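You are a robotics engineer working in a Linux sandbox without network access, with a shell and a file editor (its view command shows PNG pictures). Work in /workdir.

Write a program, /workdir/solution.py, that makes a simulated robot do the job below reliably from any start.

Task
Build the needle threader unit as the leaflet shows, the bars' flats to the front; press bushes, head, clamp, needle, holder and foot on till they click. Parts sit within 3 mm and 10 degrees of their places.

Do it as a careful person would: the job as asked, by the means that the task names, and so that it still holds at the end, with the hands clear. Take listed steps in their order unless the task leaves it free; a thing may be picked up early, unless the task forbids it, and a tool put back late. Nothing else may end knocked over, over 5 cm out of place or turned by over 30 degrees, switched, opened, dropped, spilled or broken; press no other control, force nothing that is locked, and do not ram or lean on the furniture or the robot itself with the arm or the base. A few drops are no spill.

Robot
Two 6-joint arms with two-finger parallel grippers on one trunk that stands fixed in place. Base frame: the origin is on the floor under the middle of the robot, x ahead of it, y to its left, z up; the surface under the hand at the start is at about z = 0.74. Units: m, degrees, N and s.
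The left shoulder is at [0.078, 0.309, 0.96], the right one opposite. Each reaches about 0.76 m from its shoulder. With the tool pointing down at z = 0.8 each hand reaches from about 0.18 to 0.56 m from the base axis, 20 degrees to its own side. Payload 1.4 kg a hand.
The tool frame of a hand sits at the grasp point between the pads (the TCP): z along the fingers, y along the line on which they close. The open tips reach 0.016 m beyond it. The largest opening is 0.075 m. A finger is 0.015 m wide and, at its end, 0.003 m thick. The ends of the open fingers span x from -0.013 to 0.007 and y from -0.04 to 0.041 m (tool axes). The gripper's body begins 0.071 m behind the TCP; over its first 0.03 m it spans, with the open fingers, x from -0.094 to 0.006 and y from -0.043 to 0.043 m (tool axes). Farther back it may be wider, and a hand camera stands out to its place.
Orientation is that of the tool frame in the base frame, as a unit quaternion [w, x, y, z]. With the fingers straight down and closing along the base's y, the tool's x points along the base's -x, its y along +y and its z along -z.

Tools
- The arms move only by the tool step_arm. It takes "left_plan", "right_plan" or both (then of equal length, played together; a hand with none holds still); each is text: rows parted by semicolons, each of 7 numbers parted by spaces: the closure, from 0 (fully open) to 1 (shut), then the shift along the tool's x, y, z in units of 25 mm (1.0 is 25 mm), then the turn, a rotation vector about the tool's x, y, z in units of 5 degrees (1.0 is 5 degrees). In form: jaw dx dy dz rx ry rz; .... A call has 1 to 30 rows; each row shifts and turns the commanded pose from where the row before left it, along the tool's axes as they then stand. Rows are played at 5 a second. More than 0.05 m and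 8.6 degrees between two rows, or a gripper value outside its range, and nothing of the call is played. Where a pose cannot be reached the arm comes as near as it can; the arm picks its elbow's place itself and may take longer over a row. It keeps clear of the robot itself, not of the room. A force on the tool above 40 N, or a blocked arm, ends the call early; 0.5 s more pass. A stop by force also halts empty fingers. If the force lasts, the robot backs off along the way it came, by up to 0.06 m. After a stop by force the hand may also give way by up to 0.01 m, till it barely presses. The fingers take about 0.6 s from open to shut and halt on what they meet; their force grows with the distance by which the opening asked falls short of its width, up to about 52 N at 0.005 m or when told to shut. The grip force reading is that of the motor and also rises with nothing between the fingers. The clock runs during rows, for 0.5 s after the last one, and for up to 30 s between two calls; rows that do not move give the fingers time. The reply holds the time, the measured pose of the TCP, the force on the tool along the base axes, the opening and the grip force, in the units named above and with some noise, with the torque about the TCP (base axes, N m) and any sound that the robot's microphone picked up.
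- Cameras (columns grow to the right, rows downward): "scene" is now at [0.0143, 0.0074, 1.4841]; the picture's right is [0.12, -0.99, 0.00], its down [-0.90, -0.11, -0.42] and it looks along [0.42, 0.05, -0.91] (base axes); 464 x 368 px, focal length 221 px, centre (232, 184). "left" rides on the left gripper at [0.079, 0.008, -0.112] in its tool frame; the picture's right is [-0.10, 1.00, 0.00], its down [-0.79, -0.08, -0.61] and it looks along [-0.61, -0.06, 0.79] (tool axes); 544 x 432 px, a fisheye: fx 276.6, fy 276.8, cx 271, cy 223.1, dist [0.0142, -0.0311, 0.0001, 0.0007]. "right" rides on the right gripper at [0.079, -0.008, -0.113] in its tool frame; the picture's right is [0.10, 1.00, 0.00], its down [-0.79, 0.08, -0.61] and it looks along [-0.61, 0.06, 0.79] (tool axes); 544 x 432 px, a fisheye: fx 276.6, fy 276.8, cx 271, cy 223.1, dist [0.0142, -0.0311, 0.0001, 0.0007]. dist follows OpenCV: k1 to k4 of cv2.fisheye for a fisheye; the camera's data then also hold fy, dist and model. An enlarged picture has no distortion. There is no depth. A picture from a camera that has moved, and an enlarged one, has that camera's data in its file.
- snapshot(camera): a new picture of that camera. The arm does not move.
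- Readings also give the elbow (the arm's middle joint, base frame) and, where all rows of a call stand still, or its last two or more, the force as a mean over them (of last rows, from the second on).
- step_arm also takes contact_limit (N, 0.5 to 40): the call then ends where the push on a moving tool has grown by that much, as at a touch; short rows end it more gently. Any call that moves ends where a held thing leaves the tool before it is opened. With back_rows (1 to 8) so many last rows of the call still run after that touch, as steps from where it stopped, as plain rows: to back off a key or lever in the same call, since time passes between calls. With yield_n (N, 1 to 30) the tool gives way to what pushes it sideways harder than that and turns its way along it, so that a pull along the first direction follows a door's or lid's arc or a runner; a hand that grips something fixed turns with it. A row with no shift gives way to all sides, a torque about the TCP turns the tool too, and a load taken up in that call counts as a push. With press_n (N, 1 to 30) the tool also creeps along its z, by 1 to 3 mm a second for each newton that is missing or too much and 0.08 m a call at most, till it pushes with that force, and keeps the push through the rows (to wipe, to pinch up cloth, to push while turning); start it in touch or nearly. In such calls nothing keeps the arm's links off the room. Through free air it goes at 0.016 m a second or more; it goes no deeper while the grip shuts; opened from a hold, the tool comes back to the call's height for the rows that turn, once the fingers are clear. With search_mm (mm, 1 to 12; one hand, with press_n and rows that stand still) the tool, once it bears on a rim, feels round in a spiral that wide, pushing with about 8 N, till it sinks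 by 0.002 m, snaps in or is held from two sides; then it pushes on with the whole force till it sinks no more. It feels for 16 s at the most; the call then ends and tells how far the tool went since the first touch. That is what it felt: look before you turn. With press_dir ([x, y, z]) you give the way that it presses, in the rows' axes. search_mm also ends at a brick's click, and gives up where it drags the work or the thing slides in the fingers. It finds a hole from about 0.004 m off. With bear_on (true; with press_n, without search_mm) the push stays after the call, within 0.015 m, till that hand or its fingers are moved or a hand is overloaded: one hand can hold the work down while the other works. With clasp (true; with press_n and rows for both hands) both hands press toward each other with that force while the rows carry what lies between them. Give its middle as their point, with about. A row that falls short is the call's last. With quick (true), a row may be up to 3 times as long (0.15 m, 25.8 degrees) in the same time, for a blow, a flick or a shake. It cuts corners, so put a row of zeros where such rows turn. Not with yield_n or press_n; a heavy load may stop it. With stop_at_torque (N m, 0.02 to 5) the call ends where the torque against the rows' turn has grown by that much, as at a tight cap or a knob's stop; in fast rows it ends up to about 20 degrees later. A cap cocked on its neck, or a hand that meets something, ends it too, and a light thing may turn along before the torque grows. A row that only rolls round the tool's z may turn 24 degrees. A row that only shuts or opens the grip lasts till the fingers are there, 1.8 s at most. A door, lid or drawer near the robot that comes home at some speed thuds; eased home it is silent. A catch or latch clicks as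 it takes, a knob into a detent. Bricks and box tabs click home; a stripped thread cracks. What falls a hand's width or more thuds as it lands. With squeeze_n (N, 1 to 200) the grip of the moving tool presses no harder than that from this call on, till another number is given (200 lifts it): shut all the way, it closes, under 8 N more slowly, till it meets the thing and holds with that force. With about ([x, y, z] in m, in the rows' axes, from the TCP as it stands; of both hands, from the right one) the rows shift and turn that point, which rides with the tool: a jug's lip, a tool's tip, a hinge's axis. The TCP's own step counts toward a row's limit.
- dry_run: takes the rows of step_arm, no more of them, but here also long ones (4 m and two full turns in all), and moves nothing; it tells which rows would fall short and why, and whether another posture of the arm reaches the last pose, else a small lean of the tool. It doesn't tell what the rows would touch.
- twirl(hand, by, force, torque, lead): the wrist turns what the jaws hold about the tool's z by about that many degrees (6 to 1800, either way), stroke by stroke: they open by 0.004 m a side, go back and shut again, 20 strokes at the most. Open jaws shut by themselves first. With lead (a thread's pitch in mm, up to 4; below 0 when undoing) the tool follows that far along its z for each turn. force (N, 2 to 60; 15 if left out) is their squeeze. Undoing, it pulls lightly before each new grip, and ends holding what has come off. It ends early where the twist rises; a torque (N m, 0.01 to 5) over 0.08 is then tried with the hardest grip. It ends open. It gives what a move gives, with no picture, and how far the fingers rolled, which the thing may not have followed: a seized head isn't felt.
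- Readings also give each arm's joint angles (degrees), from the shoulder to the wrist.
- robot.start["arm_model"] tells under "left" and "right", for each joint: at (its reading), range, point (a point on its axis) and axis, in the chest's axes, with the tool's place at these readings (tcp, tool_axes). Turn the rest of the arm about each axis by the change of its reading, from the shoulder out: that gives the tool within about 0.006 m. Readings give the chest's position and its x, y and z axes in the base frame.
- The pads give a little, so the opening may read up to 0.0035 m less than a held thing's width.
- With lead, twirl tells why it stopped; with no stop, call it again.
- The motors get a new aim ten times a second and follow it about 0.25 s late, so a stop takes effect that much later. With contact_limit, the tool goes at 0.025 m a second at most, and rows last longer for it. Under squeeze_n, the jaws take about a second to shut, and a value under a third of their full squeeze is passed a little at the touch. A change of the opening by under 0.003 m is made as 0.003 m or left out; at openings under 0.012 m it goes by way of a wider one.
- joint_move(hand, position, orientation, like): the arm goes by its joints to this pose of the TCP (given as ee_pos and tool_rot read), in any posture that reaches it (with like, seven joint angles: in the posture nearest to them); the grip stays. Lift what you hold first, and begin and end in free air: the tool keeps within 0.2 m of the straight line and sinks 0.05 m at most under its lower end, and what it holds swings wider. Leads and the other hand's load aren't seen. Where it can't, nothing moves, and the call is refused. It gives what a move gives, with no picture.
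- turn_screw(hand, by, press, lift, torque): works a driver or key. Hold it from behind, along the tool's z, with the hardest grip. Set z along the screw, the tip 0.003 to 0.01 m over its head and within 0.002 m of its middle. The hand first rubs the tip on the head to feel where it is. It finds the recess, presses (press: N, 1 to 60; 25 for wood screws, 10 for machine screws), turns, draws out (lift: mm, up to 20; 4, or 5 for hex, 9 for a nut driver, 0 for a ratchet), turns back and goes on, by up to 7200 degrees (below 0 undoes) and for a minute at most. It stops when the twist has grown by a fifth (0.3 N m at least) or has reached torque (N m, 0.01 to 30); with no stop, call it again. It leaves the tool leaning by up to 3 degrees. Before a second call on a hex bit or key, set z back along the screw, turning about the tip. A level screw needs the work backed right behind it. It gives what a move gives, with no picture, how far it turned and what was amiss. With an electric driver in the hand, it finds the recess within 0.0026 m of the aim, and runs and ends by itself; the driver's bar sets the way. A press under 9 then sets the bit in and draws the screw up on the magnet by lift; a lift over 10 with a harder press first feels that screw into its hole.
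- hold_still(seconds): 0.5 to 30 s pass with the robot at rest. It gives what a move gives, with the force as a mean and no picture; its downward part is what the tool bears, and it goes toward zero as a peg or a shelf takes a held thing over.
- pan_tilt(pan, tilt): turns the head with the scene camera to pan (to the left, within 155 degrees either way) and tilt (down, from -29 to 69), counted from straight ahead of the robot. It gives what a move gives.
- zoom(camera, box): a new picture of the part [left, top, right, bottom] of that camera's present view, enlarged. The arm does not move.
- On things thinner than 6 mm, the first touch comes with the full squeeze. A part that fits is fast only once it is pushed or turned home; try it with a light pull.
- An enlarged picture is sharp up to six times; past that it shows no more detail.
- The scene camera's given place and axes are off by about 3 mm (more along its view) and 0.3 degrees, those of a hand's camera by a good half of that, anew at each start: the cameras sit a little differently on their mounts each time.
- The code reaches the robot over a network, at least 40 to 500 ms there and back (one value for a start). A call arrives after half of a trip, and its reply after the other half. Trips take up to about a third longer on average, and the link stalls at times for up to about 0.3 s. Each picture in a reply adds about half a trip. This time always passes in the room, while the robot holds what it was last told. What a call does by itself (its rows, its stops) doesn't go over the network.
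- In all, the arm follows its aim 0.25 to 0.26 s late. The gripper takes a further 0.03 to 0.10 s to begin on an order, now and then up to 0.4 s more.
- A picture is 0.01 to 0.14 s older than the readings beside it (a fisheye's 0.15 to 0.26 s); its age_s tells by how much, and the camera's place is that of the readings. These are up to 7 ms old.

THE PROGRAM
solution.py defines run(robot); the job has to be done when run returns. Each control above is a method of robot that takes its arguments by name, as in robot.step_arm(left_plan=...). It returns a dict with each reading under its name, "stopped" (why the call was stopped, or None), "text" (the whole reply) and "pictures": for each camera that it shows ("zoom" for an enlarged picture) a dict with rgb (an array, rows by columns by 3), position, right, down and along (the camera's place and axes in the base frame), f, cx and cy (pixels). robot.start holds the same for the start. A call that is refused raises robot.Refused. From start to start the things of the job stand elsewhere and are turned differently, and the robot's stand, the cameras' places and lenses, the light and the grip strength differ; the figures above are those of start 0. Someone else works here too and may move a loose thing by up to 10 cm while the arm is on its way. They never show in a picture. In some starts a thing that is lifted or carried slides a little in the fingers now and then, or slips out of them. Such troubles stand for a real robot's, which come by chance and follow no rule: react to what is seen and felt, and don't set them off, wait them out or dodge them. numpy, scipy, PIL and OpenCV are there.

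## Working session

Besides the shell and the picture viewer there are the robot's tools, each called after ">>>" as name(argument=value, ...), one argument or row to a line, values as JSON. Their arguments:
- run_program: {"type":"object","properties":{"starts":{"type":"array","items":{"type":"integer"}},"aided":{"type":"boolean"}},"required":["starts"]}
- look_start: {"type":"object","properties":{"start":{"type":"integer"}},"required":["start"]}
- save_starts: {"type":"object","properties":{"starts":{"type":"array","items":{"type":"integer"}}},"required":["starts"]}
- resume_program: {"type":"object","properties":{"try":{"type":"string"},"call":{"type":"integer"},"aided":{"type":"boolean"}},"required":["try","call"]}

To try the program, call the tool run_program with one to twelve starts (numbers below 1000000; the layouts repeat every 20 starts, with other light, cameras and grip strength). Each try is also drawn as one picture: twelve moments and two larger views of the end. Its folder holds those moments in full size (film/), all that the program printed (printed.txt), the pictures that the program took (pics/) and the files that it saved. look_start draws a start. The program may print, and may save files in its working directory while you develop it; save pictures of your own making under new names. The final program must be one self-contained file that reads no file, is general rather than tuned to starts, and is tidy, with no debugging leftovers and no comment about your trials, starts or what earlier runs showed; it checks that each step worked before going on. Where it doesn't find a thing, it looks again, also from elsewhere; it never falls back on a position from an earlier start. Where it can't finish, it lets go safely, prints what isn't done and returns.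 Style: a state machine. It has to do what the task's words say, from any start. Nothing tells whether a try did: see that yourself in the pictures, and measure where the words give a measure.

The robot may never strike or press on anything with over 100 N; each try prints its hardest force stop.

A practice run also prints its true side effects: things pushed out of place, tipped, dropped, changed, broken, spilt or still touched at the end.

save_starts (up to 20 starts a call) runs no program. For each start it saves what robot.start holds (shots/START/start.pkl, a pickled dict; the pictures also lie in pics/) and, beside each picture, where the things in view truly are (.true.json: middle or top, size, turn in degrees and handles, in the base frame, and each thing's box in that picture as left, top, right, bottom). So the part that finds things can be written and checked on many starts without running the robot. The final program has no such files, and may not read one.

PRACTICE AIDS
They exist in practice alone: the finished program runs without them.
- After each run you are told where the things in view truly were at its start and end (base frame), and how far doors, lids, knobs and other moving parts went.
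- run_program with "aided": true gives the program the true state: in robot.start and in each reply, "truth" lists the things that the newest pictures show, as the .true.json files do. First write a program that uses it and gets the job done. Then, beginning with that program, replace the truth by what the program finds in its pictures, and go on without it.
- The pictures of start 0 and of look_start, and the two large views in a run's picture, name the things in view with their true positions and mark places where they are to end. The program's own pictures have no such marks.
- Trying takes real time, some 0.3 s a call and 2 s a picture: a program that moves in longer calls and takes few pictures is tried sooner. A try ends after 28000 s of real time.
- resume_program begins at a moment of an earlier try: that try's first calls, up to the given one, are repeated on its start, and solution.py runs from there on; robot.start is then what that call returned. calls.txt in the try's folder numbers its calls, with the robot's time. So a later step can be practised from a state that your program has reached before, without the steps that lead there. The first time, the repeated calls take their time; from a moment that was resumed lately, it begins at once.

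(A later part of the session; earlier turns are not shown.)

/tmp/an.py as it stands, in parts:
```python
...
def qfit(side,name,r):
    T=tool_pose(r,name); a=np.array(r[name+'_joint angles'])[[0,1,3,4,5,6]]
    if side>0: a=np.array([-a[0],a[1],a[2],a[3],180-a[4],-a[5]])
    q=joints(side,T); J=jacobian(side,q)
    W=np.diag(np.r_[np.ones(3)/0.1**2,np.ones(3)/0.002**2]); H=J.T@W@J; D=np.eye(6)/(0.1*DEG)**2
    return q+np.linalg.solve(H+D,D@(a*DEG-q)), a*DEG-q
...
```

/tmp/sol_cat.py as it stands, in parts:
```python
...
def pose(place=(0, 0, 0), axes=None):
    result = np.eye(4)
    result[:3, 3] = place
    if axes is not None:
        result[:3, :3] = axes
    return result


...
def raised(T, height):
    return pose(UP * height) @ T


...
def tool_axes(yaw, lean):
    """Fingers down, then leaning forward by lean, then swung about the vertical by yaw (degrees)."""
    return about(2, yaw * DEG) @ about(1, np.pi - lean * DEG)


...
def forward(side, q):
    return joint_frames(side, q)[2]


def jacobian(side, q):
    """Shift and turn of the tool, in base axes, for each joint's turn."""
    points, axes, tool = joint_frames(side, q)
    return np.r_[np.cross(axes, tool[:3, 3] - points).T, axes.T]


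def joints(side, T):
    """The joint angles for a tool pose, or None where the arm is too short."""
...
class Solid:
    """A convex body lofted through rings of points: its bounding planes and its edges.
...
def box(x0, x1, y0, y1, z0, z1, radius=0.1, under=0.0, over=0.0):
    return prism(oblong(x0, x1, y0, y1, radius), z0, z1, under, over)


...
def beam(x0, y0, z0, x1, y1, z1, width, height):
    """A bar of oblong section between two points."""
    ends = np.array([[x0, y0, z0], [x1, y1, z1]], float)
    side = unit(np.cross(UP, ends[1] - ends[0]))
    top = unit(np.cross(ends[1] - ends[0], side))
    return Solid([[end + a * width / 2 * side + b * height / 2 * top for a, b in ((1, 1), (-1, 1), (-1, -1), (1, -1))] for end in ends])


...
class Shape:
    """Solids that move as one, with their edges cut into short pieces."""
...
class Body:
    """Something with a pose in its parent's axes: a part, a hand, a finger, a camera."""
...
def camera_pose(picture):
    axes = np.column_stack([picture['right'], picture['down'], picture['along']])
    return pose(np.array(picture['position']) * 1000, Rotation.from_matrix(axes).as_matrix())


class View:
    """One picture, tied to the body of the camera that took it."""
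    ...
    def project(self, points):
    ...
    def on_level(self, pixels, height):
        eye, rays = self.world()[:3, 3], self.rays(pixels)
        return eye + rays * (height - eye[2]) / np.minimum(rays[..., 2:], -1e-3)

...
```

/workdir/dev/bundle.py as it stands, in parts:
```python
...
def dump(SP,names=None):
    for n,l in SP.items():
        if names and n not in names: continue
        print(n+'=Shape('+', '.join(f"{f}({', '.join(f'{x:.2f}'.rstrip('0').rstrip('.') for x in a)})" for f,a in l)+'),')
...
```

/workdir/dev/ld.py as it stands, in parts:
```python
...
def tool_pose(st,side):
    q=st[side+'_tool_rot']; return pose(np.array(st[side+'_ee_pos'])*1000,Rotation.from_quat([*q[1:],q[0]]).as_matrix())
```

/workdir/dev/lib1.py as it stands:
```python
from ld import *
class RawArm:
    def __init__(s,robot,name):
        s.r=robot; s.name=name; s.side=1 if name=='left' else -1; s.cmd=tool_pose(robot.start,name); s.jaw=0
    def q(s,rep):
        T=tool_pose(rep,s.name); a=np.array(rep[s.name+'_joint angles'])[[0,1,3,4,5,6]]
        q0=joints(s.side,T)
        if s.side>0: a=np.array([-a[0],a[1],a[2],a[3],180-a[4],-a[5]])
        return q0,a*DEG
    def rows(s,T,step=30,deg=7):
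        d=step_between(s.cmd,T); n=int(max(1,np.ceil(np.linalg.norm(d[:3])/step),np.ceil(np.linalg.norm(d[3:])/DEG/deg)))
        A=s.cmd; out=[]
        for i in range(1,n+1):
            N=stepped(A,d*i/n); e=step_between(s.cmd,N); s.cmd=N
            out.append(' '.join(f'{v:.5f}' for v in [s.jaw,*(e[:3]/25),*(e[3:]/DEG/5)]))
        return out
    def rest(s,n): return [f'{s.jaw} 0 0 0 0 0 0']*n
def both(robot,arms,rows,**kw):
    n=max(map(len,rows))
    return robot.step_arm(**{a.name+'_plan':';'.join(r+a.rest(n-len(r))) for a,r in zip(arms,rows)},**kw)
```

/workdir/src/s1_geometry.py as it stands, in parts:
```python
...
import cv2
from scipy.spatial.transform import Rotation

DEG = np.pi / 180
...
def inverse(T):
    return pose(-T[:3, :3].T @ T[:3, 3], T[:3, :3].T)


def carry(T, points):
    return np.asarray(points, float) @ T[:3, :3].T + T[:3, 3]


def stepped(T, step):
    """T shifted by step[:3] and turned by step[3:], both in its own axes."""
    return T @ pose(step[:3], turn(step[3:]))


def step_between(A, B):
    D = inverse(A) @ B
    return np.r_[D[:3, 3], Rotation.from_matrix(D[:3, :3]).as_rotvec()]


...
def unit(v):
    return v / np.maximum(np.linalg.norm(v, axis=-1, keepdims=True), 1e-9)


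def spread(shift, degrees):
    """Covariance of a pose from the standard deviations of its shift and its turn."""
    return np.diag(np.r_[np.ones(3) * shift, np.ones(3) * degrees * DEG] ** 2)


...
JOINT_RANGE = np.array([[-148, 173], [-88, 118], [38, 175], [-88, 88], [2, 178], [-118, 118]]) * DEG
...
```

```bash
cd /workdir; cat > /tmp/an3.py <<'E'
exec(open('/tmp/an.py').read().split('P=[]')[0])
for name,side,k in (('right',-1,1),):
  for sl in (slice(2,50),slice(52,100)):
    E=[];F=[];Q=[]
    for s in (0,21,42):
        L=pickle.load(open(f'runs/014_start{s}/log.pkl','rb'))
        for l in L[sl]:
            q=qfit(side,name,l[4])[0]; c=joints(side,tool_pose(l[2],name))+l[1][k]
            E.append(c-q); F.append(np.r_[l[4][name+'_mean force'],l[4][name+'_ft_torque']]); Q.append(q)
    E=np.array(E);F=np.array(F); J=jacobian(side,np.mean(Q,0)); J[:3]/=1000
    A=np.linalg.lstsq(np.c_[E,np.ones(len(E))],-F,rcond=None)[0]
    print('res',np.std(-F-np.c_[E,np.ones(len(E))]@A,0)); A=A[:6].T
    print(A); print('J^T A'); print(J.T@A); print('Jv^T A'); print(J[:3].T@A[:3]); print('inv JT');print(np.linalg.inv(J.T)); print(np.linalg.pinv(J[:3].T))
E
python3 /tmp/an3.py
```

```text
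res [0.46 0.19 0.29 0.02 0.02 0.02]
[[-10.9   74.54 -65.85  -6.88  -5.46  -2.1 ]
 [ 41.28  -6.53  13.27   2.76   3.27   6.42]
 [ -0.29 -13.54 -69.38   5.84  -4.43  -0.2 ]
 [  1.18   0.12   0.27   0.02  -1.58   1.73]
 [  0.6   -0.35   0.32   2.35   0.13  -0.26]
 [  1.34  -0.07   0.    -0.06  -1.39  -1.96]]
J^T A
[[ 15.74  -0.1    2.71   0.71  -0.39   0.26]
 [  0.61   5.3   22.89   0.26   1.38  -0.05]
 [  4.59 -14.04  42.17   1.99   3.01   0.68]
 [  4.03 -15.01  22.66   3.22   1.71   0.54]
 [ -8.39   0.08  -1.15  -0.18   1.66  -1.21]
 [  1.48  -0.15   0.75   0.17   0.26   2.9 ]]
Jv^T A
[[ 14.41  -0.03   2.71   0.77   1.     2.23]
 [ -0.12   5.64  22.54  -2.08   1.42   0.03]
 [  3.87 -13.7   41.82  -0.35   3.04   0.76]
 [  3.31 -14.68  22.31   0.89   1.75   0.62]
 [ -6.69   0.15  -0.97  -0.39  -0.45  -1.04]
 [  1.82  -0.28   0.59   0.12   0.14   0.28]]
inv JT
[[ 0.36  3.83 -3.45 -0.39  0.22  0.28]
 [ 3.42 -0.43  0.42 -0.15  2.1   2.7 ]
 [-0.   -0.5  -3.55  4.05 -0.   -0.  ]
 [-0.54  0.08 -0.09  0.1  -1.12  0.18]
 [ 0.06  0.77 -1.15  1.37  0.12 -0.02]
 [-0.23  0.04 -0.04  0.07 -0.76 -0.97]]
[[ 0.26  2.52 -1.51 -2.7  -0.07 -0.03]
 [ 2.25 -0.2   0.13  0.22 -1.05  0.28]
 [-0.02 -2.38 -0.76  0.71 -0.03  0.02]]
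res [0.45 0.22 0.18 0.02 0.02 0.02]
[[ -3.11  64.4  -70.3    0.09  -6.56  12.68]
 [ 34.84 -25.91  25.03  -1.47  -4.12   2.27]
 [ -5.46 -32.29 -50.47  10.15  -0.66   2.73]
 [  0.63  -0.08   0.09   0.7   -2.2    0.12]
 [ -0.74  -0.1   -0.25   2.19   0.82  -0.05]
 [ -0.16   0.05   0.14   0.12  -0.32  -1.88]]
J^T A
[[  9.12  -0.47  -0.19  -0.28  -2.13   0.05]
 [  2.14   3.51  19.24  -0.53   0.55  -1.59]
 [  6.   -15.24  38.18  -0.54   1.79  -4.48]
 [  3.3  -16.14  19.26   1.89   1.18  -2.78]
 [ -6.05   0.31  -0.11   0.3    3.37  -0.7 ]
 [  1.89  -1.16   1.02  -0.03  -0.52   1.94]]
Jv^T A
[[  9.28  -0.52  -0.33  -0.4   -1.81   1.93]
 [  2.62   3.63  19.44  -2.83   0.54  -1.58]
 [  6.48 -15.12  38.38  -2.84   1.78  -4.47]
 [  3.77 -16.02  19.46  -0.41   1.17  -2.77]
 [ -5.28   0.28   0.09   0.24   1.02  -1.09]
 [  1.54  -1.09   1.12  -0.07  -0.18   0.1 ]]
inv JT
[[ 1.2   3.46 -3.67  0.12  0.33  1.15]
 [ 3.26 -1.34  1.44 -0.35  0.89  3.14]
 [-0.   -1.52 -2.67  4.19 -0.   -0.  ]
 [-0.56  0.3  -0.37  0.43 -1.06 -0.28]
 [ 0.21  0.81 -0.96  1.08  0.39  0.1 ]
 [-0.02  0.01 -0.02  0.08 -0.28 -0.98]]
[[ 0.89  1.55 -1.4  -2.38 -0.51 -0.03]
 [ 2.37 -0.58  0.51  0.88 -1.34  0.39]
 [-0.01 -3.24 -0.62  1.85  0.02  0.12]]
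```

```bash
cd /workdir; cat > solution.py <<'E'
import sys,os; sys.path.insert(0,'/workdir/dev')
from lib1 import *
def run(robot):
    no=int(os.getcwd().split('start')[-1]); log=[]; out=open('log.txt','w')
    A=[RawArm(robot,'left')]; a=A[0]; a.jaw=1
    K=np.array([80,80,80,10,10,10.])
    yaw,lean={0:(0,35),20:(-50,35),40:(0,15)}[no]
    go=lambda T,st=30,n=2,**k: both(robot,A,[a.rows(T,st)+a.rest(n)],**k)
    go(pose((400,420,950),tool_axes(yaw,lean))); go(pose((400,420,790),tool_axes(yaw,lean)),n=4)
    r=go(pose((400,420,730),tool_axes(yaw,lean)),4,4)
    def rec(t):
        q=a.q(r)[0]; c=joints(1,a.cmd); J=jacobian(1,q); J[:3]/=1000; W=np.r_[r['left_mean force'],r['left_ft_torque']]
        print(t,r['stopped'],np.array(r['left_ee_pos'])*1000,'q',q/DEG,'off',(c-q)/DEG,'W',W,'tau',-J.T@W,file=out,flush=True)
        log.append((q,c,W))
    rec('touch'); q0=a.q(r)[0]
    for F in (3,6,10,15,20,25,30,20,10,5,0):
        J=jacobian(1,q0); J[:3]/=1000; arm=forward(1,q0)[:3,:3]@[0.0062,0,0.016]; f=np.array([0,0,-F]); 
        r=go(forward(1,q0+J.T@np.r_[f,np.cross(arm,f)]/K),5,4); rec(F)
    r=go(forward(1,q0),5,4); rec('rest')
    r=both(robot,A,[a.rest(25)],press_n=20,press_dir=list(a.cmd[:3,:3].T@[0,0,-1])); print(r['text'],file=out)
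    r=both(robot,A,[a.rest(5)]); rec('after press_n')
    r=go(raised(a.cmd,60),10,4); rec('up 60'); print(a.cmd[:3,3],file=out)
    pickle.dump(log,open('log.pkl','wb'))
E
```

```text
(no output)
```

>>> run_program(
  starts=[0,20,40],
)

```text
start 0: the program crashed; ended at 25 s after 10 calls; force stops 0; side effects: none; picture: runs/015_start0/film.png
truly, at the start (base frame, m): threader shaft middle [0.42, 0.14, 0.812], turned -90.0 degrees; needle bar middle [0.421, -0.13, 0.818], turned -90.0 degrees; presser bar middle [0.421, -0.195, 0.835], turned -90.0 degrees; oil ring middle [0.35, -0.13, 0.764], turned -90.0 degrees; presser spring middle [0.35, -0.195, 0.778], turned -90.0 degrees; presser collar middle [0.35, -0.26, 0.765], turned -90.0 degrees; return spring middle [0.42, 0.205, 0.772], turned -90.0 degrees; threader lever middle [0.35, 0.155, 0.766], turned -90.0 degrees; stop collar middle [0.35, 0.23, 0.765], turned -90.0 degrees; bronze bush middle [0.452, -0.088, 0.761], turned 123.0 degrees; bronze bush middle [0.453, 0.095, 0.761], turned -6.0 degrees; threader head middle [0.294, 0.136, 0.767], turned -90.0 degrees; needle clamp middle [0.29, -0.136, 0.77], turned -90.0 degrees; foot holder middle [0.288, -0.195, 0.771], turned -90.0 degrees; zigzag foot middle [0.285, -0.26, 0.765], turned -90.0 degrees; head frame middle [0.35, 0.005, 0.818], turned -90.0 degrees
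truly, at the end (base frame, m): threader shaft middle [0.42, 0.14, 0.812], turned -90.0 degrees; needle bar middle [0.421, -0.13, 0.818], turned -90.0 degrees; presser bar middle [0.421, -0.195, 0.835], turned -90.0 degrees; oil ring middle [0.35, -0.13, 0.764], turned -90.0 degrees; presser spring middle [0.35, -0.195, 0.778], turned -90.0 degrees; presser collar middle [0.35, -0.26, 0.765], turned -90.0 degrees; return spring middle [0.42, 0.205, 0.772], turned -90.0 degrees; threader lever middle [0.35, 0.155, 0.766], turned -90.0 degrees; stop collar middle [0.35, 0.23, 0.765], turned -90.0 degrees; bronze bush middle [0.452, -0.088, 0.761], turned 123.0 degrees; bronze bush middle [0.453, 0.095, 0.761], turned -6.0 degrees; threader head middle [0.294, 0.136, 0.767], turned -90.0 degrees; needle clamp middle [0.29, -0.136, 0.77], turned -90.0 degrees; foot holder middle [0.288, -0.195, 0.771], turned -90.0 degrees; zigzag foot middle [0.285, -0.26, 0.765], turned -90.0 degrees; head frame middle [0.35, 0.005, 0.818], turned -90.0 degrees
Traceback (most recent call last):
  File "solution.py", line 18, in run
    r=go(forward(1,q0+J.T@np.r_[f,np.cross(arm,f)]/K),5,4); rec(F)
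                                                            ~~~^^^
  File "solution.py", line 12, in rec
    q=a.q(r)[0]; c=joints(1,a.cmd); J=jacobian(1,q); J[:3]/=1000; W=np.r_[r['left_mean force'],r['left_ft_torque']]
                                                                          ~^^^^^^^^^^^^^^^^^^^
KeyError: 'left_mean force'

start 20: the program ran to its end; ended at 47 s after 18 calls; force stops 0; side effects: none; picture: runs/015_start20/film.png
truly, at the start (base frame, m): threader shaft middle [0.42, 0.14, 0.812], turned -90.0 degrees; needle bar middle [0.421, -0.13, 0.818], turned -90.0 degrees; presser bar middle [0.421, -0.195, 0.835], turned -90.0 degrees; oil ring middle [0.35, -0.13, 0.764], turned -90.0 degrees; presser spring middle [0.35, -0.195, 0.778], turned -90.0 degrees; presser collar middle [0.35, -0.26, 0.765], turned -90.0 degrees; return spring middle [0.42, 0.205, 0.772], turned -90.0 degrees; threader lever middle [0.35, 0.155, 0.766], turned -90.0 degrees; stop collar middle [0.35, 0.23, 0.765], turned -90.0 degrees; bronze bush middle [0.452, -0.088, 0.761], turned 123.0 degrees; bronze bush middle [0.453, 0.095, 0.761], turned -6.0 degrees; threader head middle [0.294, 0.136, 0.767], turned -90.0 degrees; needle clamp middle [0.29, -0.136, 0.77], turned -90.0 degrees; foot holder middle [0.288, -0.195, 0.771], turned -90.0 degrees; zigzag foot middle [0.285, -0.26, 0.765], turned -90.0 degrees; head frame middle [0.35, 0.005, 0.818], turned -90.0 degrees
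truly, at the end (base frame, m): threader shaft middle [0.42, 0.14, 0.812], turned -90.0 degrees; needle bar middle [0.421, -0.13, 0.818], turned -90.0 degrees; presser bar middle [0.421, -0.195, 0.835], turned -90.0 degrees; oil ring middle [0.35, -0.13, 0.764], turned -90.0 degrees; presser spring middle [0.35, -0.195, 0.778], turned -90.0 degrees; presser collar middle [0.35, -0.26, 0.765], turned -90.0 degrees; return spring middle [0.42, 0.205, 0.772], turned -90.0 degrees; threader lever middle [0.35, 0.155, 0.766], turned -90.0 degrees; stop collar middle [0.35, 0.23, 0.765], turned -90.0 degrees; bronze bush middle [0.452, -0.088, 0.761], turned 123.0 degrees; bronze bush middle [0.453, 0.095, 0.761], turned -6.0 degrees; threader head middle [0.294, 0.136, 0.767], turned -90.0 degrees; needle clamp middle [0.29, -0.136, 0.77], turned -90.0 degrees; foot holder middle [0.288, -0.195, 0.771], turned -90.0 degrees; zigzag foot middle [0.285, -0.26, 0.765], turned -90.0 degrees; head frame middle [0.35, 0.005, 0.818], turned -90.0 degrees

start 40: the program ran to its end; ended at 51 s after 18 calls; force stops 0; side effects: none; picture: runs/015_start40/film.png
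truly, at the start (base frame, m): threader shaft middle [0.42, 0.14, 0.812], turned -90.0 degrees; needle bar middle [0.421, -0.13, 0.818], turned -90.0 degrees; presser bar middle [0.421, -0.195, 0.835], turned -90.0 degrees; oil ring middle [0.35, -0.13, 0.764], turned -90.0 degrees; presser spring middle [0.35, -0.195, 0.778], turned -90.0 degrees; presser collar middle [0.35, -0.26, 0.765], turned -90.0 degrees; return spring middle [0.42, 0.205, 0.772], turned -90.0 degrees; threader lever middle [0.35, 0.155, 0.766], turned -90.0 degrees; stop collar middle [0.35, 0.23, 0.765], turned -90.0 degrees; bronze bush middle [0.452, -0.088, 0.761], turned 123.0 degrees; bronze bush middle [0.453, 0.095, 0.761], turned -6.0 degrees; threader head middle [0.294, 0.136, 0.767], turned -90.0 degrees; needle clamp middle [0.29, -0.136, 0.77], turned -90.0 degrees; foot holder middle [0.288, -0.195, 0.771], turned -90.0 degrees; zigzag foot middle [0.285, -0.26, 0.765], turned -90.0 degrees; head frame middle [0.35, 0.005, 0.818], turned -90.0 degrees
truly, at the end (base frame, m): threader shaft middle [0.42, 0.14, 0.812], turned -90.0 degrees; needle bar middle [0.421, -0.13, 0.818], turned -90.0 degrees; presser bar middle [0.421, -0.195, 0.835], turned -90.0 degrees; oil ring middle [0.35, -0.13, 0.764], turned -90.0 degrees; presser spring middle [0.35, -0.195, 0.778], turned -90.0 degrees; presser collar middle [0.35, -0.26, 0.765], turned -90.0 degrees; return spring middle [0.42, 0.205, 0.772], turned -90.0 degrees; threader lever middle [0.35, 0.155, 0.766], turned -90.0 degrees; stop collar middle [0.35, 0.23, 0.765], turned -90.0 degrees; bronze bush middle [0.452, -0.088, 0.761], turned 123.0 degrees; bronze bush middle [0.453, 0.095, 0.761], turned -6.0 degrees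; threader head middle [0.294, 0.136, 0.767], turned -90.0 degrees; needle clamp middle [0.29, -0.136, 0.77], turned -90.0 degrees; foot holder middle [0.288, -0.195, 0.771], turned -90.0 degrees; zigzag foot middle [0.285, -0.26, 0.765], turned -90.0 degrees; head frame middle [0.35, 0.005, 0.818], turned -90.0 degrees
```

```bash
cd /workdir; cat runs/015_start0/log.txt;  cat runs/015_start20/log.txt | cut -c1-330; cat runs/015_start40/log.txt | cut -c1-330
```

```text
touch None [403.1 427.5 754.1] q [ 23.5   27.2  136.29 -16.93 102.05  20.11] off [-0.35  5.04  0.79 -5.16  0.99 -0.81] W [-13.74  -1.5   28.11  -0.01   0.22  -0.09] tau [-1.15  6.79  0.3  -0.4   0.08 -0.04]
3 None [402.7 428.1 755.2] q [ 23.69  26.91 136.54 -17.12 102.2   20.1 ] off [-0.18  1.03  0.25  1.93 -0.46 -0.01] W [-3.78 -0.98 10.49 -0.06  0.03  0.  ] tau [-0.15  2.78  0.62  0.12 -0.15  0.06]
6 None [402.2 428.1 754.8] q [ 23.67  26.96 136.43 -16.82 102.07  20.03] off [-0.16  1.73  0.85  3.39 -0.63  0.04] W [-2.75 -0.23  9.99  0.01 -0.05  0.  ] tau [-0.27  2.96  1.15  0.44 -0.06 -0.01]
10 None [401.6 428.3 754.3] q [ 23.72  27.02 136.45 -16.79 102.06  20.1 ] off [-0.22  2.68  1.48  5.69 -1.03 -0.06] W [-0.84 -0.08 11.31 -0.01 -0.02 -0.02] tau [-0.06  3.74  2.2   0.93 -0.18 -0.02]
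15 None [399.5 427.7 753.2] q [ 23.67  27.03 136.58 -16.5  101.81  19.93] off [-0.17  3.92  2.17  8.31 -1.28  0.07] W [ 0.06  0.87 13.98 -0.05 -0.03  0.05] tau [-0.34  4.88  3.29  1.43 -0.12  0.02]
20 None [398.5 428.  752.2] q [ 23.83  27.18 136.61 -16.48 101.95  20.07] off [-0.32  5.03  2.96 11.2  -1.93 -0.11] W [-1.37 -0.13 19.65 -0.01 -0.11  0.05] tau [-0.18  6.53  3.86  1.67 -0.28  0.04]
25 None [394.1 425.7 748.3] q [ 23.74  27.56 136.9  -16.15 101.85  20.  ] off [-0.23  5.9   3.49 13.78 -2.34 -0.08] W [-0.58  0.2  21.97 -0.05 -0.17 -0.01] tau [-0.13  7.43  4.64  2.03 -0.4  -0.  ]
touch None [403.9 424.  754.5] q [ 29.06  34.43 117.83  19.16 124.35  75.77] off [-0.33  3.88  0.98 -4.07 -0.12  0.56] W [-5.47  1.43 16.23 -0.01  0.11  0.01] tau [-1.18  4.59  1.28 -0.66 -0.3   0.2 ]
3 None [403.4 424.8 755.5] q [ 29.28  34.3  117.78  19.42 124.52  75.73] off [-0.22  0.86  0.47  0.17 -1.23  0.03] W [-2.19 -0.27  7.46  0.04 -0.03  0.  ] tau [-0.18  2.17  0.61 -0.25 -0.3   0.05]
6 None [403.1 424.7 755. ] q [ 29.18  34.31 117.84  19.34 124.26  75.65] off [-0.12  1.59  0.82  0.69 -2.04  0.1 ] W [-1.66 -0.51  6.93 -0.02 -0.03  0.  ] tau [-0.03  2.03  0.63 -0.22 -0.39  0.06]
10 None [402.5 425.1 754.5] q [ 29.24  34.37 117.86  19.34 124.16  75.58] off [-0.18  2.51  1.34  1.28 -3.36  0.17] W [-0.55  0.08 10.01 -0.04 -0.01 -0.03] tau [-0.07  3.3   1.71  0.12 -0.57  0.  ]
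15 None [401.8 424.9 754.1] q [ 29.22  34.35 117.99  19.3  124.07  75.59] off [-0.17  3.75  1.91  2.04 -5.05  0.14] W [ 0.35  0.68 14.11 -0.06  0.02 -0.01] tau [-0.18  4.87  2.91  0.43 -0.78 -0.01]
20 None [401.2 424.8 753.3] q [ 29.19  34.51 117.88  19.49 123.93  75.6 ] off [-0.14  4.82  2.7   2.58 -6.68  0.12] W [-0.31  0.44 18.66 -0.14 -0.03 -0.02] tau [-0.17  6.27  3.46  0.36 -1.11  0.02]
25 None [398.1 423.4 751.7] q [ 29.2   34.54 118.28  19.57 123.86  75.62] off [-0.15  6.01  2.99  3.22 -8.38  0.1 ] W [-0.23  0.61 23.75 -0.13 -0.06  0.  ] tau [-0.23  7.97  4.44  0.5  -1.38  0.02]
30 None [395.4 422.3 747.8] q [ 29.18  35.16 118.31  19.68 123.67  75.67] off [-0.12  6.62  3.65  3.84 -9.98  0.03] W [-0.73  0.42 26.94 -0.13 -0.19  0.02] tau [-0.25  8.97  4.78  0.47 -1.61  0.02]
20 None [401.  424.8 753.2] q [ 29.17  34.52 117.85  19.57 123.84  75.6 ] off [-0.11  4.81  2.73  2.5  -6.59  0.12] W [-1.82  0.13 22.44 -0.02 -0.06 -0.01] tau [-0.26  7.32  3.64  0.18 -1.17  0.03]
10 None [402.7 424.8 754.5] q [ 29.17  34.37 117.85  19.34 124.14  75.62] off [-0.11  2.51  1.36  1.27 -3.34  0.12] W [-1.82 -0.16 13.47 -0.02 -0.06 -0.03] tau [-0.14  4.28  1.91 -0.03 -0.72  0.02]
5 None [403.3 424.4 755.4] q [ 29.16  34.22 117.91  19.26 124.35  75.59] off [-0.1   1.43  0.6   0.63 -1.77  0.16] W [-1.2   0.41  8.26  0.   -0.02 -0.01] tau [-0.28  2.66  1.24  0.02 -0.35  0.01]
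0 None [403.6 424.4 756. ] q [ 29.26  34.19 117.86  19.35 124.63  75.73] off [-0.21  0.24 -0.03 -0.2  -0.28  0.04] W [-1.77 -0.32  3.99  0.01  0.   -0.02] tau [-0.09  1.02  0.05 -0.3  -0.15  0.05]
rest None [403.6 424.4 756. ] q [ 29.26  34.19 117.86  19.35 124.63  75.73] off [-0.21  0.24 -0.03 -0.2  -0.28  0.04] W [-1.4  -0.03  2.76  0.05 -0.01  0.04] tau [-0.2   0.72  0.04 -0.19 -0.02  0.06]
time: 42.8
left_ee_pos: [0.4037, 0.4247, 0.7541]
left_tool_rot: [0.287, 0.386, 0.866, -0.132]
left_force: [-9.6, 2.0, 21.5]
left_mean force: [-7.91, 0.78, 18.83]
left_ft_torque: [0.03, 0.06, -0.11]
left_finger_gap: 0.0
left_grip_force: 38.9
left_joint angles: [-29.9, 34.9, 0.0, 117.6, 19.1, 53.9, -75.3]
left_elbow: [0.208, 0.385, 1.1758]
right_ee_pos: [0.3005, -0.1424, 0.9895]
right_tool_rot: [0.002, -0.005, 1.0, 0.013]
right_force: [0.3, 0.4, -0.6]
right_mean force: [-0.12, -0.1, -0.06]
right_ft_torque: [0.02, -0.03, 0.0]
right_finger_gap: 0.075
right_grip_force: 0.0
right_joint angles: [28.4, 10.9, 0.0, 90.4, 77.8, 88.7, 27.8]
right_elbow: [0.122, -0.2667, 1.219]
left joints allow a turn about the tool's z of: [40.0, -200.0]
chest position: [-0.0004, -0.0001, 0.9599]
chest axes: [[1.0, 0.0, 0.0005], [0.0, 1.0, 0.0003], [-0.0005, -0.0003, 1.0]]
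head pan, tilt: [2.4, 65.1]
after press_n None [403.7 424.7 754.1] q [ 29.94  34.94 117.57  19.2  126.05  75.24] off [-0.88 -0.51  0.26 -0.05 -1.7   0.53] W [-9.14  0.94 21.44  0.02  0.04 -0.1 ] tau [-1.36  5.73  0.88 -1.27 -0.53  0.21]
up 60 None [396.6 417.7 772.9] q [ 29.35  31.42 117.45  24.61 125.67  75.31] off [-0.29 -6.   -2.74  6.67 -1.31  0.45] W [-0.33 -0.13 -1.87 -0.03 -0.03  0.01] tau [-0.01 -0.67 -0.5  -0.1   0.08  0.02]
[403.9 424.  814.5]
touch None [404.9 424.8 754.8] q [ 19.51  34.05 115.42  15.32  93.86  18.07] off [-0.05  3.74  1.14 -3.85  1.09  0.78] W [-3.85 -0.79 15.37 -0.04  0.15  0.  ] tau [-0.21  4.38  1.25 -0.75  0.14  0.03]
3 None [404.5 425.5 756.2] q [ 19.57  33.85 115.32  15.69  93.73  18.15] off [-0.06  0.94  0.52 -0.    0.18 -0.09] W [-1.26 -1.01  7.44  0.03 -0.02  0.03] tau [ 0.16  2.3   0.87 -0.17 -0.04  0.06]
6 None [404.2 425.4 756. ] q [ 19.58  33.84 115.42  15.61  93.72  18.04] off [-0.06  1.7   0.85  0.44  0.25 -0.  ] W [ 0.63  0.07  6.55 -0.04  0.04  0.02] tau [ 0.03  2.34  1.52  0.25 -0.03  0.02]
10 None [404.2 424.6 755.6] q [ 19.49  33.94 115.34  15.73  93.78  18.06] off [ 0.03  2.58  1.5   0.82  0.26 -0.05] W [ 0.4   0.55  9.27 -0.03  0.08  0.  ] tau [-0.14  3.24  1.99  0.25  0.09 -0.03]
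15 None [403.6 424.6 754.9] q [ 19.5   34.03 115.39  15.7   93.75  18.09] off [ 0.01  3.73  2.15  1.46  0.38 -0.1 ] W [-0.21  0.27 13.47 -0.05  0.05 -0.02] tau [-0.1   4.57  2.55  0.2   0.06 -0.03]
20 None [403.4 425.  754.4] q [ 19.56  34.17 115.28  15.77  93.71  18.04] off [-0.04  4.83  2.96  2.    0.51 -0.08] W [ 0.3   0.3  18.5  -0.03  0.04  0.01] tau [-0.08  6.42  3.76  0.43  0.07 -0.01]
25 None [402.1 423.9 753.5] q [ 19.43  34.19 115.51  15.73  93.61  17.93] off [0.09 6.04 3.45 2.65 0.7  0.01] W [-0.14  0.46 23.02 -0.05  0.03 -0.02] tau [-0.15  7.87  4.46  0.42  0.11 -0.05]
30 None [398.3 422.9 749.8] q [ 19.53  34.65 115.79  15.76  93.72  17.93] off [-0.02  6.82  3.87  3.23  0.68 -0.02] W [ 0.56  0.55 26.99  0.02  0.02  0.01] tau [-0.13  9.31  5.42  0.61  0.15 -0.04]
20 None [403.  424.8 754.3] q [ 19.56  34.12 115.41  15.69  93.7   17.92] off [-0.04  4.88  2.84  2.08  0.52  0.04] W [-1.13 -0.59 21.47  0.02  0.   -0.02] tau [ 0.08  7.15  3.7   0.15  0.04 -0.02]
10 None [404.  424.6 755.2] q [ 19.5   33.98 115.4   15.63  93.78  18.07] off [ 0.02  2.55  1.43  0.92  0.26 -0.06] W [-1.52 -0.29 13.02 -0.01 -0.03  0.01] tau [-0.1   4.21  1.96 -0.06  0.06  0.01]
5 None [404.3 425.5 755.7] q [ 19.62  33.99 115.21  15.81  93.8   18.08] off [-0.11  1.3   0.91  0.13  0.15 -0.03] W [-2.25 -0.6   7.76  0.04  0.01  0.01] tau [-0.09  2.22  0.57 -0.39  0.1   0.02]
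0 None [405.  425.5 756.4] q [ 19.55  33.9  115.18  15.79  93.71  18.02] off [-0.04  0.16  0.24 -0.47  0.15  0.06] W [-1.14 -0.46  3.12  0.01  0.02 -0.02] tau [ 0.04  0.82  0.09 -0.24  0.01 -0.01]
rest None [405.  425.5 756.5] q [ 19.55  33.88 115.17  15.81  93.71  18.02] off [-0.04  0.17  0.24 -0.49  0.15  0.06] W [-0.95 -0.34  2.08  0.   -0.01 -0.04] tau [ 0.04  0.53 -0.   -0.19 -0.01 -0.03]
time: 46.4
left_ee_pos: [0.4047, 0.4257, 0.7547]
left_tool_rot: [0.135, -0.009, 0.991, 0.012]
left_force: [-6.5, -2.5, 21.1]
left_mean force: [-6.1, -2.05, 18.72]
left_ft_torque: [-0.03, 0.12, -0.03]
left_finger_gap: 0.0
left_grip_force: 39.9
left_joint angles: [-19.6, 34.2, 0.0, 115.2, 15.5, 86.3, -18.1]
left_elbow: [0.2191, 0.3558, 1.178]
right_ee_pos: [0.2973, -0.1486, 0.9891]
right_tool_rot: [0.001, -0.006, 1.0, 0.013]
right_force: [-0.2, -0.7, -0.2]
right_mean force: [-0.03, -0.03, -0.08]
right_ft_torque: [0.03, -0.05, 0.03]
right_finger_gap: 0.075
right_grip_force: 0.0
right_joint angles: [27.7, 9.7, 0.0, 92.0, 77.6, 88.7, 27.0]
right_elbow: [0.117, -0.2698, 1.2201]
left joints allow a turn about the tool's z of: [100.0, -140.0]
chest position: [-0.0004, -0.0004, 0.96]
chest axes: [[1.0, 0.0, 0.0004], [0.0, 1.0, 0.0003], [-0.0004, -0.0003, 1.0]]
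head pan, tilt: [2.1, 64.8]
after press_n None [404.7 425.8 754.7] q [ 19.59  34.2  115.16  15.62  93.69  18.07] off [-0.08 -0.15  0.26 -0.29  0.17  0.01] W [-7.11 -2.43 21.11 -0.05  0.08 -0.04] tau [-0.02  5.69  0.92 -1.46  0.05  0.05]
up 60 None [395.5 422.6 772.1] q [ 19.62  31.05 115.1   20.54  93.7   18.03] off [-0.1  -5.45 -3.26  6.81  0.16  0.04] W [-0.21 -0.17 -1.96 -0.01 -0.03  0.  ] tau [ 0.03 -0.68 -0.47 -0.07 -0.04  0.01]
[404.9 424.8 814.8]
```

```bash
cd /workdir; cat > src/s5_hand.py <<'E'


# ---------------------------------------------------------------- the hands

OPENING = 75.0
STIFFNESS = np.array([80, 80, 80, 10, 10, 10]) * 1000.0         # N mm per radian
LAG = np.array([0.4, 1.2, 1.05, 1.4, 0.85, 0.75]) * DEG         # how far a sliding joint trails its aim
ELASTIC = np.array([0.4, 0.055, 0.05, 0.04, 0.14, 0.11])        # the share of a change of aim that a stuck joint follows at once
CREEP = np.array([0.017, 0.008, 0.02, 0.004, 0.003, 0.005])     # and the share of its offset that it makes up each second
FINGER_SECTIONS = ((15.5, -3.6, 6.2, 0, 3), (4.4, -14.5, 6.3, 0, 4.9), (-11.7, -26.4, 6.3, 0.4, 7.7), (-52, -62.5, 7, 2.7, 23.8), (-68, -68, 7, 2.7, 24))


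def finger_shape(sign):
    rings = [[(x, sign * y, z) for x, y in ((back, inner), (front, inner), (front, outer), (back, outer))]
             for z, back, front, inner, outer in FINGER_SECTIONS]
    return Shape(Solid(rings[:3]), Solid(rings[2:]))


def palm_shape(side):
    """The gripper's body, the wrist and the camera on its stalk, all with some room to spare."""
    return Shape(box(-100, 12, -52, 52, -105, -66), box(-86, 2, -42, 42, -215, -105),
                 box(59, 99, 7 * side - 19, 7 * side + 19, -137, -97), beam(-10, 7 * side, -170, 79, 7 * side, -122, 24, 24))


class ArmErrors:
    """A Kalman filter for how the hand's true pose differs from the one that the motors report.

    Its state: joint offsets, joint sag, a twist of the tool, a shift of the base, and a
    remainder that fades as the hand moves on.
    """

    REMAINDER = spread(1.2, 0.3)

    def __init__(self, side):
        self.side, self.state, self.last = side, np.zeros(30), None
        self.cov = block_diag(np.eye(6) * (1.5 * DEG) ** 2, np.eye(6) * (0.7 * DEG) ** 2, spread(6, 3), spread(4, 0.3), self.REMAINDER)

    def fade(self, T):
        step = np.full(6, np.inf) if self.last is None else step_between(self.last, T)
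        return np.exp(-np.linalg.norm(step[:3]) / 400 - np.linalg.norm(step[3:]) / 1.5)

    def true_pose(self, q):
        offsets, sag, twist, base, remainder = self.state.reshape(5, 6)
        bent = forward(self.side, q + offsets + sag * jacobian(self.side, q)[2] / 400)
        return stepped(stepped(np.eye(4), base) @ bent, twist + remainder * self.fade(forward(self.side, q)))

    def joints_for(self, T):
        """The readings at which the hand truly has this pose, or None beyond its reach."""
        read = T
        for _ in range(3):
            q = joints(self.side, read)
            if q is None:
                return None
            read = read @ inverse(self.true_pose(q)) @ T
        return joints(self.side, read)

    def predict(self, q):
        """Carries the filter to these readings; gives the covariance of the hand's pose."""
        T, J = forward(self.side, q), jacobian(self.side, q)
        fade, self.last = self.fade(T), T
        scale = np.r_[np.ones(24), np.full(6, fade)]
        self.state, self.cov = self.state * scale, self.cov * np.outer(scale, scale)
        self.cov[24:, 24:] += (1 - fade ** 2) * self.REMAINDER + spread(0.15, 0.05)
        back = block_diag(T[:3, :3].T, T[:3, :3].T)
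        base = np.block([[np.eye(3), np.cross(np.eye(3), T[:3, 3]).T], [np.zeros((3, 3)), np.eye(3)]])
        self.rates = np.c_[back @ J, back @ J * J[2] / 400, np.eye(6), back @ base, np.eye(6)]
        return self.rates @ self.cov @ self.rates.T

    def correct(self, q, seen, cov):
        """Takes in the pose and covariance that a fit made of the predicted ones."""
        before = self.rates @ self.cov @ self.rates.T
        gain = self.cov @ self.rates.T @ np.linalg.inv(before)
        for _ in range(3):
            self.state = self.state + gain @ step_between(self.true_pose(q), seen)
        self.cov = self.cov - gain @ (before - cov) @ gain.T


class Interrupted(Exception):
    """A call to the robot ended before its last row."""


class Hand:
    """One arm, steered in joint angles, with its gripper and camera."""

    def __init__(self, robot, name):
        self.robot, self.name, self.side = robot, name, 1 if name == 'left' else -1
        self.errors = ArmErrors(self.side)
        self.tool = Body(name, np.eye(4), None, palm_shape(self.side))
        self.fingers = [Body('finger', np.eye(4), self.tool, finger_shape(sign)) for sign in (1, -1)]
        self.lag = np.array([LAG, LAG])
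        self.closure, self.heard = 0.0, ''
        self.take(robot.start)
        self.aim = self.q
        self.mount = inverse(forward(self.side, self.q)) @ camera_pose(robot.start['pictures'][name])
        self.camera = Body('camera', self.mount, self.tool)

    # readings

    def take(self, reply):
        w, x, y, z = reply[self.name + '_tool_rot']
        self.locate(pose(np.array(reply[self.name + '_ee_pos']) * 1000, Rotation.from_quat([x, y, z, w]).as_matrix()))
        self.gap = reply[self.name + '_finger_gap'] * 1000
        self.force = np.array(reply.get(self.name + '_mean force', reply[self.name + '_force']))
        self.fingers[0].local, self.fingers[1].local = pose((0, self.gap / 2, 0)), pose((0, -self.gap / 2, 0))

    def locate(self, read):
        self.q = joints(self.side, read)
        self.tool.local = self.errors.true_pose(self.q)

    def view(self, box=None):
        """A new picture, whole or enlarged."""
        if box is None:
            picture = self.robot.snapshot(camera=self.name)['pictures'][self.name]
        else:
            picture = self.robot.zoom(camera=self.name, box=box)['pictures']['zoom']
        self.locate(camera_pose(picture) @ inverse(self.mount))
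        return View(picture, self.camera)

    # calls

    def play(self, aims, **options):
        """Sends one row for each of the joint aims."""
        rows = []
        for aim in aims:
            aim = np.clip(aim, JOINT_RANGE[:, 0] + DEG, JOINT_RANGE[:, 1] - DEG)
            step = step_between(forward(self.side, self.aim), forward(self.side, aim))
            count = int(max(np.linalg.norm(step[:3]) / 40, np.linalg.norm(step[3:]) / (6.5 * DEG))) + 1
            poses = [forward(self.side, q) for q in np.linspace(self.aim, aim, count + 1)]
            rows += [step_between(*pair) / np.repeat([25, 5 * DEG], 3) for pair in zip(poses, poses[1:])]
            self.aim = aim
        for first in range(0, len(rows), 30):
            plan = '; '.join(' '.join(f'{value:.5f}' for value in (self.closure, *row)) for row in rows[first:first + 30])
            reply = self.robot.step_arm(**{self.name + '_plan': plan}, **options)
            self.take(reply)
            self.heard += reply['text']
            if reply['stopped']:
                self.aim = self.q
                raise Interrupted(reply['stopped'])

    def wait(self, seconds):
        self.take(self.robot.hold_still(seconds=seconds))

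    def jump(self, q):
        """Goes to these joint angles by the robot's own path, which also settles where its aim is."""
        T = forward(self.side, q)
        x, y, z, w = Rotation.from_matrix(T[:3, :3]).as_quat()
        self.take(self.robot.joint_move(hand=self.name, position=list(T[:3, 3] / 1000), orientation=[w, x, y, z]))
        self.aim = q

    def open_to(self, gap):
        self.closure = float(np.clip(1 - gap / OPENING, 0, 1))
        self.play([self.aim] * 3)

    def grip(self, force):
        self.closure = 1.0
        self.play([self.aim] * 7, squeeze_n=force)

    # motions

    def lead(self, change):
        """How far ahead the joints must aim to make this change."""
        return np.where(change > 0, self.lag[0], self.lag[1]) * np.clip(change / (0.3 * DEG), -1, 1)

    def leg(self, start, end, pace):
        """Aims that ease the joints from start to end, at about pace mm a row."""
        step = step_between(forward(self.side, start), forward(self.side, end))
        count = int(max(np.linalg.norm(step[:3]), 250 * np.abs(end - start).max()) / pace) + 2
        shares = np.linspace(0, 1, count + 1)
        lead = self.lead(end - start)
        return [start + 0.8 * lead] + [start + lead + (end - start) * (s + s * s * (3 - 2 * s)) / 2 for s in shares[1:]] + [end + lead]

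    def travel(self, path, pace=20):
        """Follows the path and comes to rest at its end, then learns from how far off it stopped."""
        starts = [self.q] + path[:-1]
        aims = [aim for start, end in zip(starts, path) for aim in self.leg(start, end, pace)]
        self.play(aims + [aims[-1], path[-1] + 0.3 * (aims[-1] - path[-1])])
        change, short = path[-1] - starts[-1], path[-1] - self.q
        for row, sign in enumerate((1, -1)):
            self.lag[row] = np.clip(self.lag[row] + 0.35 * sign * short * (sign * change > 0.3 * DEG), 0.5 * LAG, 1.6 * LAG)

    def miss(self, goal, point):
        """What the hand lacks of the goal at a point (tool axes), and how each joint moves it there."""
        T, J = self.tool.local, jacobian(self.side, self.q)
        J[:3] += np.cross(J[3:].T, T[:3, :3] @ point).T
        return np.r_[carry(goal, point) - carry(T, point), T[:3, :3] @ step_between(T, goal)[3:]], J

    def settle(self, goal, point, tolerance, loose=None):
        """Brings a point of the hand to where the goal has it. Small errors are made up without breaking the joints loose.

        With loose, an error of that many mm is let be along the way that the shoulder lowers the hand.
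        """
        for _ in range(9):
            error, J = self.miss(goal, point)
            scale = np.eye(3) / tolerance
            if loose:
                way = unit(J[:3, 1])
                scale = (np.eye(3) - np.outer(way, way)) / tolerance + np.outer(way, way) / loose
            scale = block_diag(scale, np.eye(3) / (1.3 * DEG))
            size = np.linalg.norm(scale @ error)
            if size < 1:
                return True
            held = self.aim - self.q
            for seconds in (1.5, 4, 9, 18):
                gain = ELASTIC + CREEP * seconds
                rates, wanted = scale @ J * gain * LAG, scale @ (error + J @ (ELASTIC * held))
                shares = lsq_linear(np.r_[rates, 0.15 * np.eye(6)], np.r_[wanted, np.zeros(6)], (-0.7, 0.7)).x
                left = np.linalg.norm(rates @ shares - wanted)
                if left < 0.6:
                    break
            if left > max(1, 0.55 * size):
                self.travel([self.q + np.linalg.solve(J, error)], pace=2.5)
            else:
                self.play([self.q + shares * LAG * (1 + gain * 0.4)] * 3)
                if seconds > 2:
                    self.wait(seconds - 1.5)
        return False

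    def pushing(self, point, force):
        """The offsets of the joints' aims that make a point of the hand push straight down."""
        return -force * self.miss(self.tool.local, point)[1][2] / STIFFNESS
E
sed -i 's/^from scipy.spatial.transform import Rotation/from scipy.linalg import block_diag\nfrom scipy.optimize import lsq_linear\nfrom scipy.spatial.transform import Rotation/' src/s1_geometry.py
cat > solution.py <<'E'
import sys,os; sys.path.insert(0,'/workdir/dev')
from ld import *
def run(robot):
    no=int(os.getcwd().split('start')[-1]); out=open('log.txt','w'); rng=np.random.default_rng(no)
    H=[Hand(robot,'left'),Hand(robot,'right')]; pics={}
    for h in H: h.jump(joints(h.side,pose((250,520*h.side,1000),tool_axes(45*h.side,10))))
    robot.pan_tilt(pan=0,tilt=60)
    p=robot.snapshot(camera='scene')['pictures']['scene']; pics['whole']=p
    v=View(p,Body('s',camera_pose(p)))
    rgb=v.image; m=((rgb[...,1]-rgb[...,0])>0.06*(rgb[...,1]+rgb[...,0]))&(rgb[...,1]>rgb[...,2])
    n,lab,stats,_=cv2.connectedComponentsWithStats(m.astype(np.uint8)); k=1+np.argmax(stats[1:,4])
    P=v.on_level(np.argwhere(lab==k)[:,::-1]+0.5,753); K=np.array([np.percentile(P[:,0],99.5)-120,(np.percentile(P[:,1],99.5)+np.percentile(P[:,1],.5))/2+5,753]); print(K,file=out)
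    robot.pan_tilt(pan=np.degrees(np.arctan2(K[1],K[0])),tilt=np.degrees(np.arctan2(730,K[0])))
    p=robot.snapshot(camera='scene')['pictures']['scene']; pics['whole2']=p; v=View(p,Body('s',camera_pose(p)))
    for x in (-110,90):
        for y in (-230,0,230):
            u=v.project(K+[x,y,0]); pics[x,y]=robot.zoom(camera='scene',box=[int(u[0])-52,int(u[1])-41,int(u[0])+52,int(u[1])+41])['pictures']['zoom']
    for h in H:
        for gap in (45,14):
            h.open_to(gap); h.wait(1)
            pics[h.name,gap]=(h.gap,h.mount,robot.zoom(camera=h.name,box=[172,160,372,360])['pictures']['zoom'])
    pickle.dump(pics,open('pics.pkl','wb'))
    if no%20<3:
        h=H[0]; print(robot.dry_run(left_plan='0 0 0 0 0 0 0'),file=out)
        for P,yaw,lean in (((420,330,900),0,35),((450,100,990),-30,40)):
            G=pose(P,tool_axes(yaw,lean)); h.travel([joints(1,raised(G,40)),joints(1,G)]); print('travel',h.miss(G,np.zeros(3))[0][:3],file=out)
            for k in range(6):
                G=pose(rng.normal(0,1,3)*(8 if k%2==0 else 1))@G; t0=robot.hold_still(seconds=0.5)['time']; log=[]
                old=h.play
                def play(a,**k): old(a,**k); log.append((len(a),h.miss(G,np.zeros(3))[0][:3].round(1).tolist()))
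                h.play=play; ok=h.settle(G,np.zeros(3),0.3,1.5 if k>1 else None); h.play=old
                e=h.miss(G,np.zeros(3))[0]
                print(ok,round(robot.hold_still(seconds=0.5)['time']-t0),e[:3],e[3:]/DEG,log,file=out,flush=True)
        print(h.lag/DEG,file=out)
E
```

```text
(no output)
```

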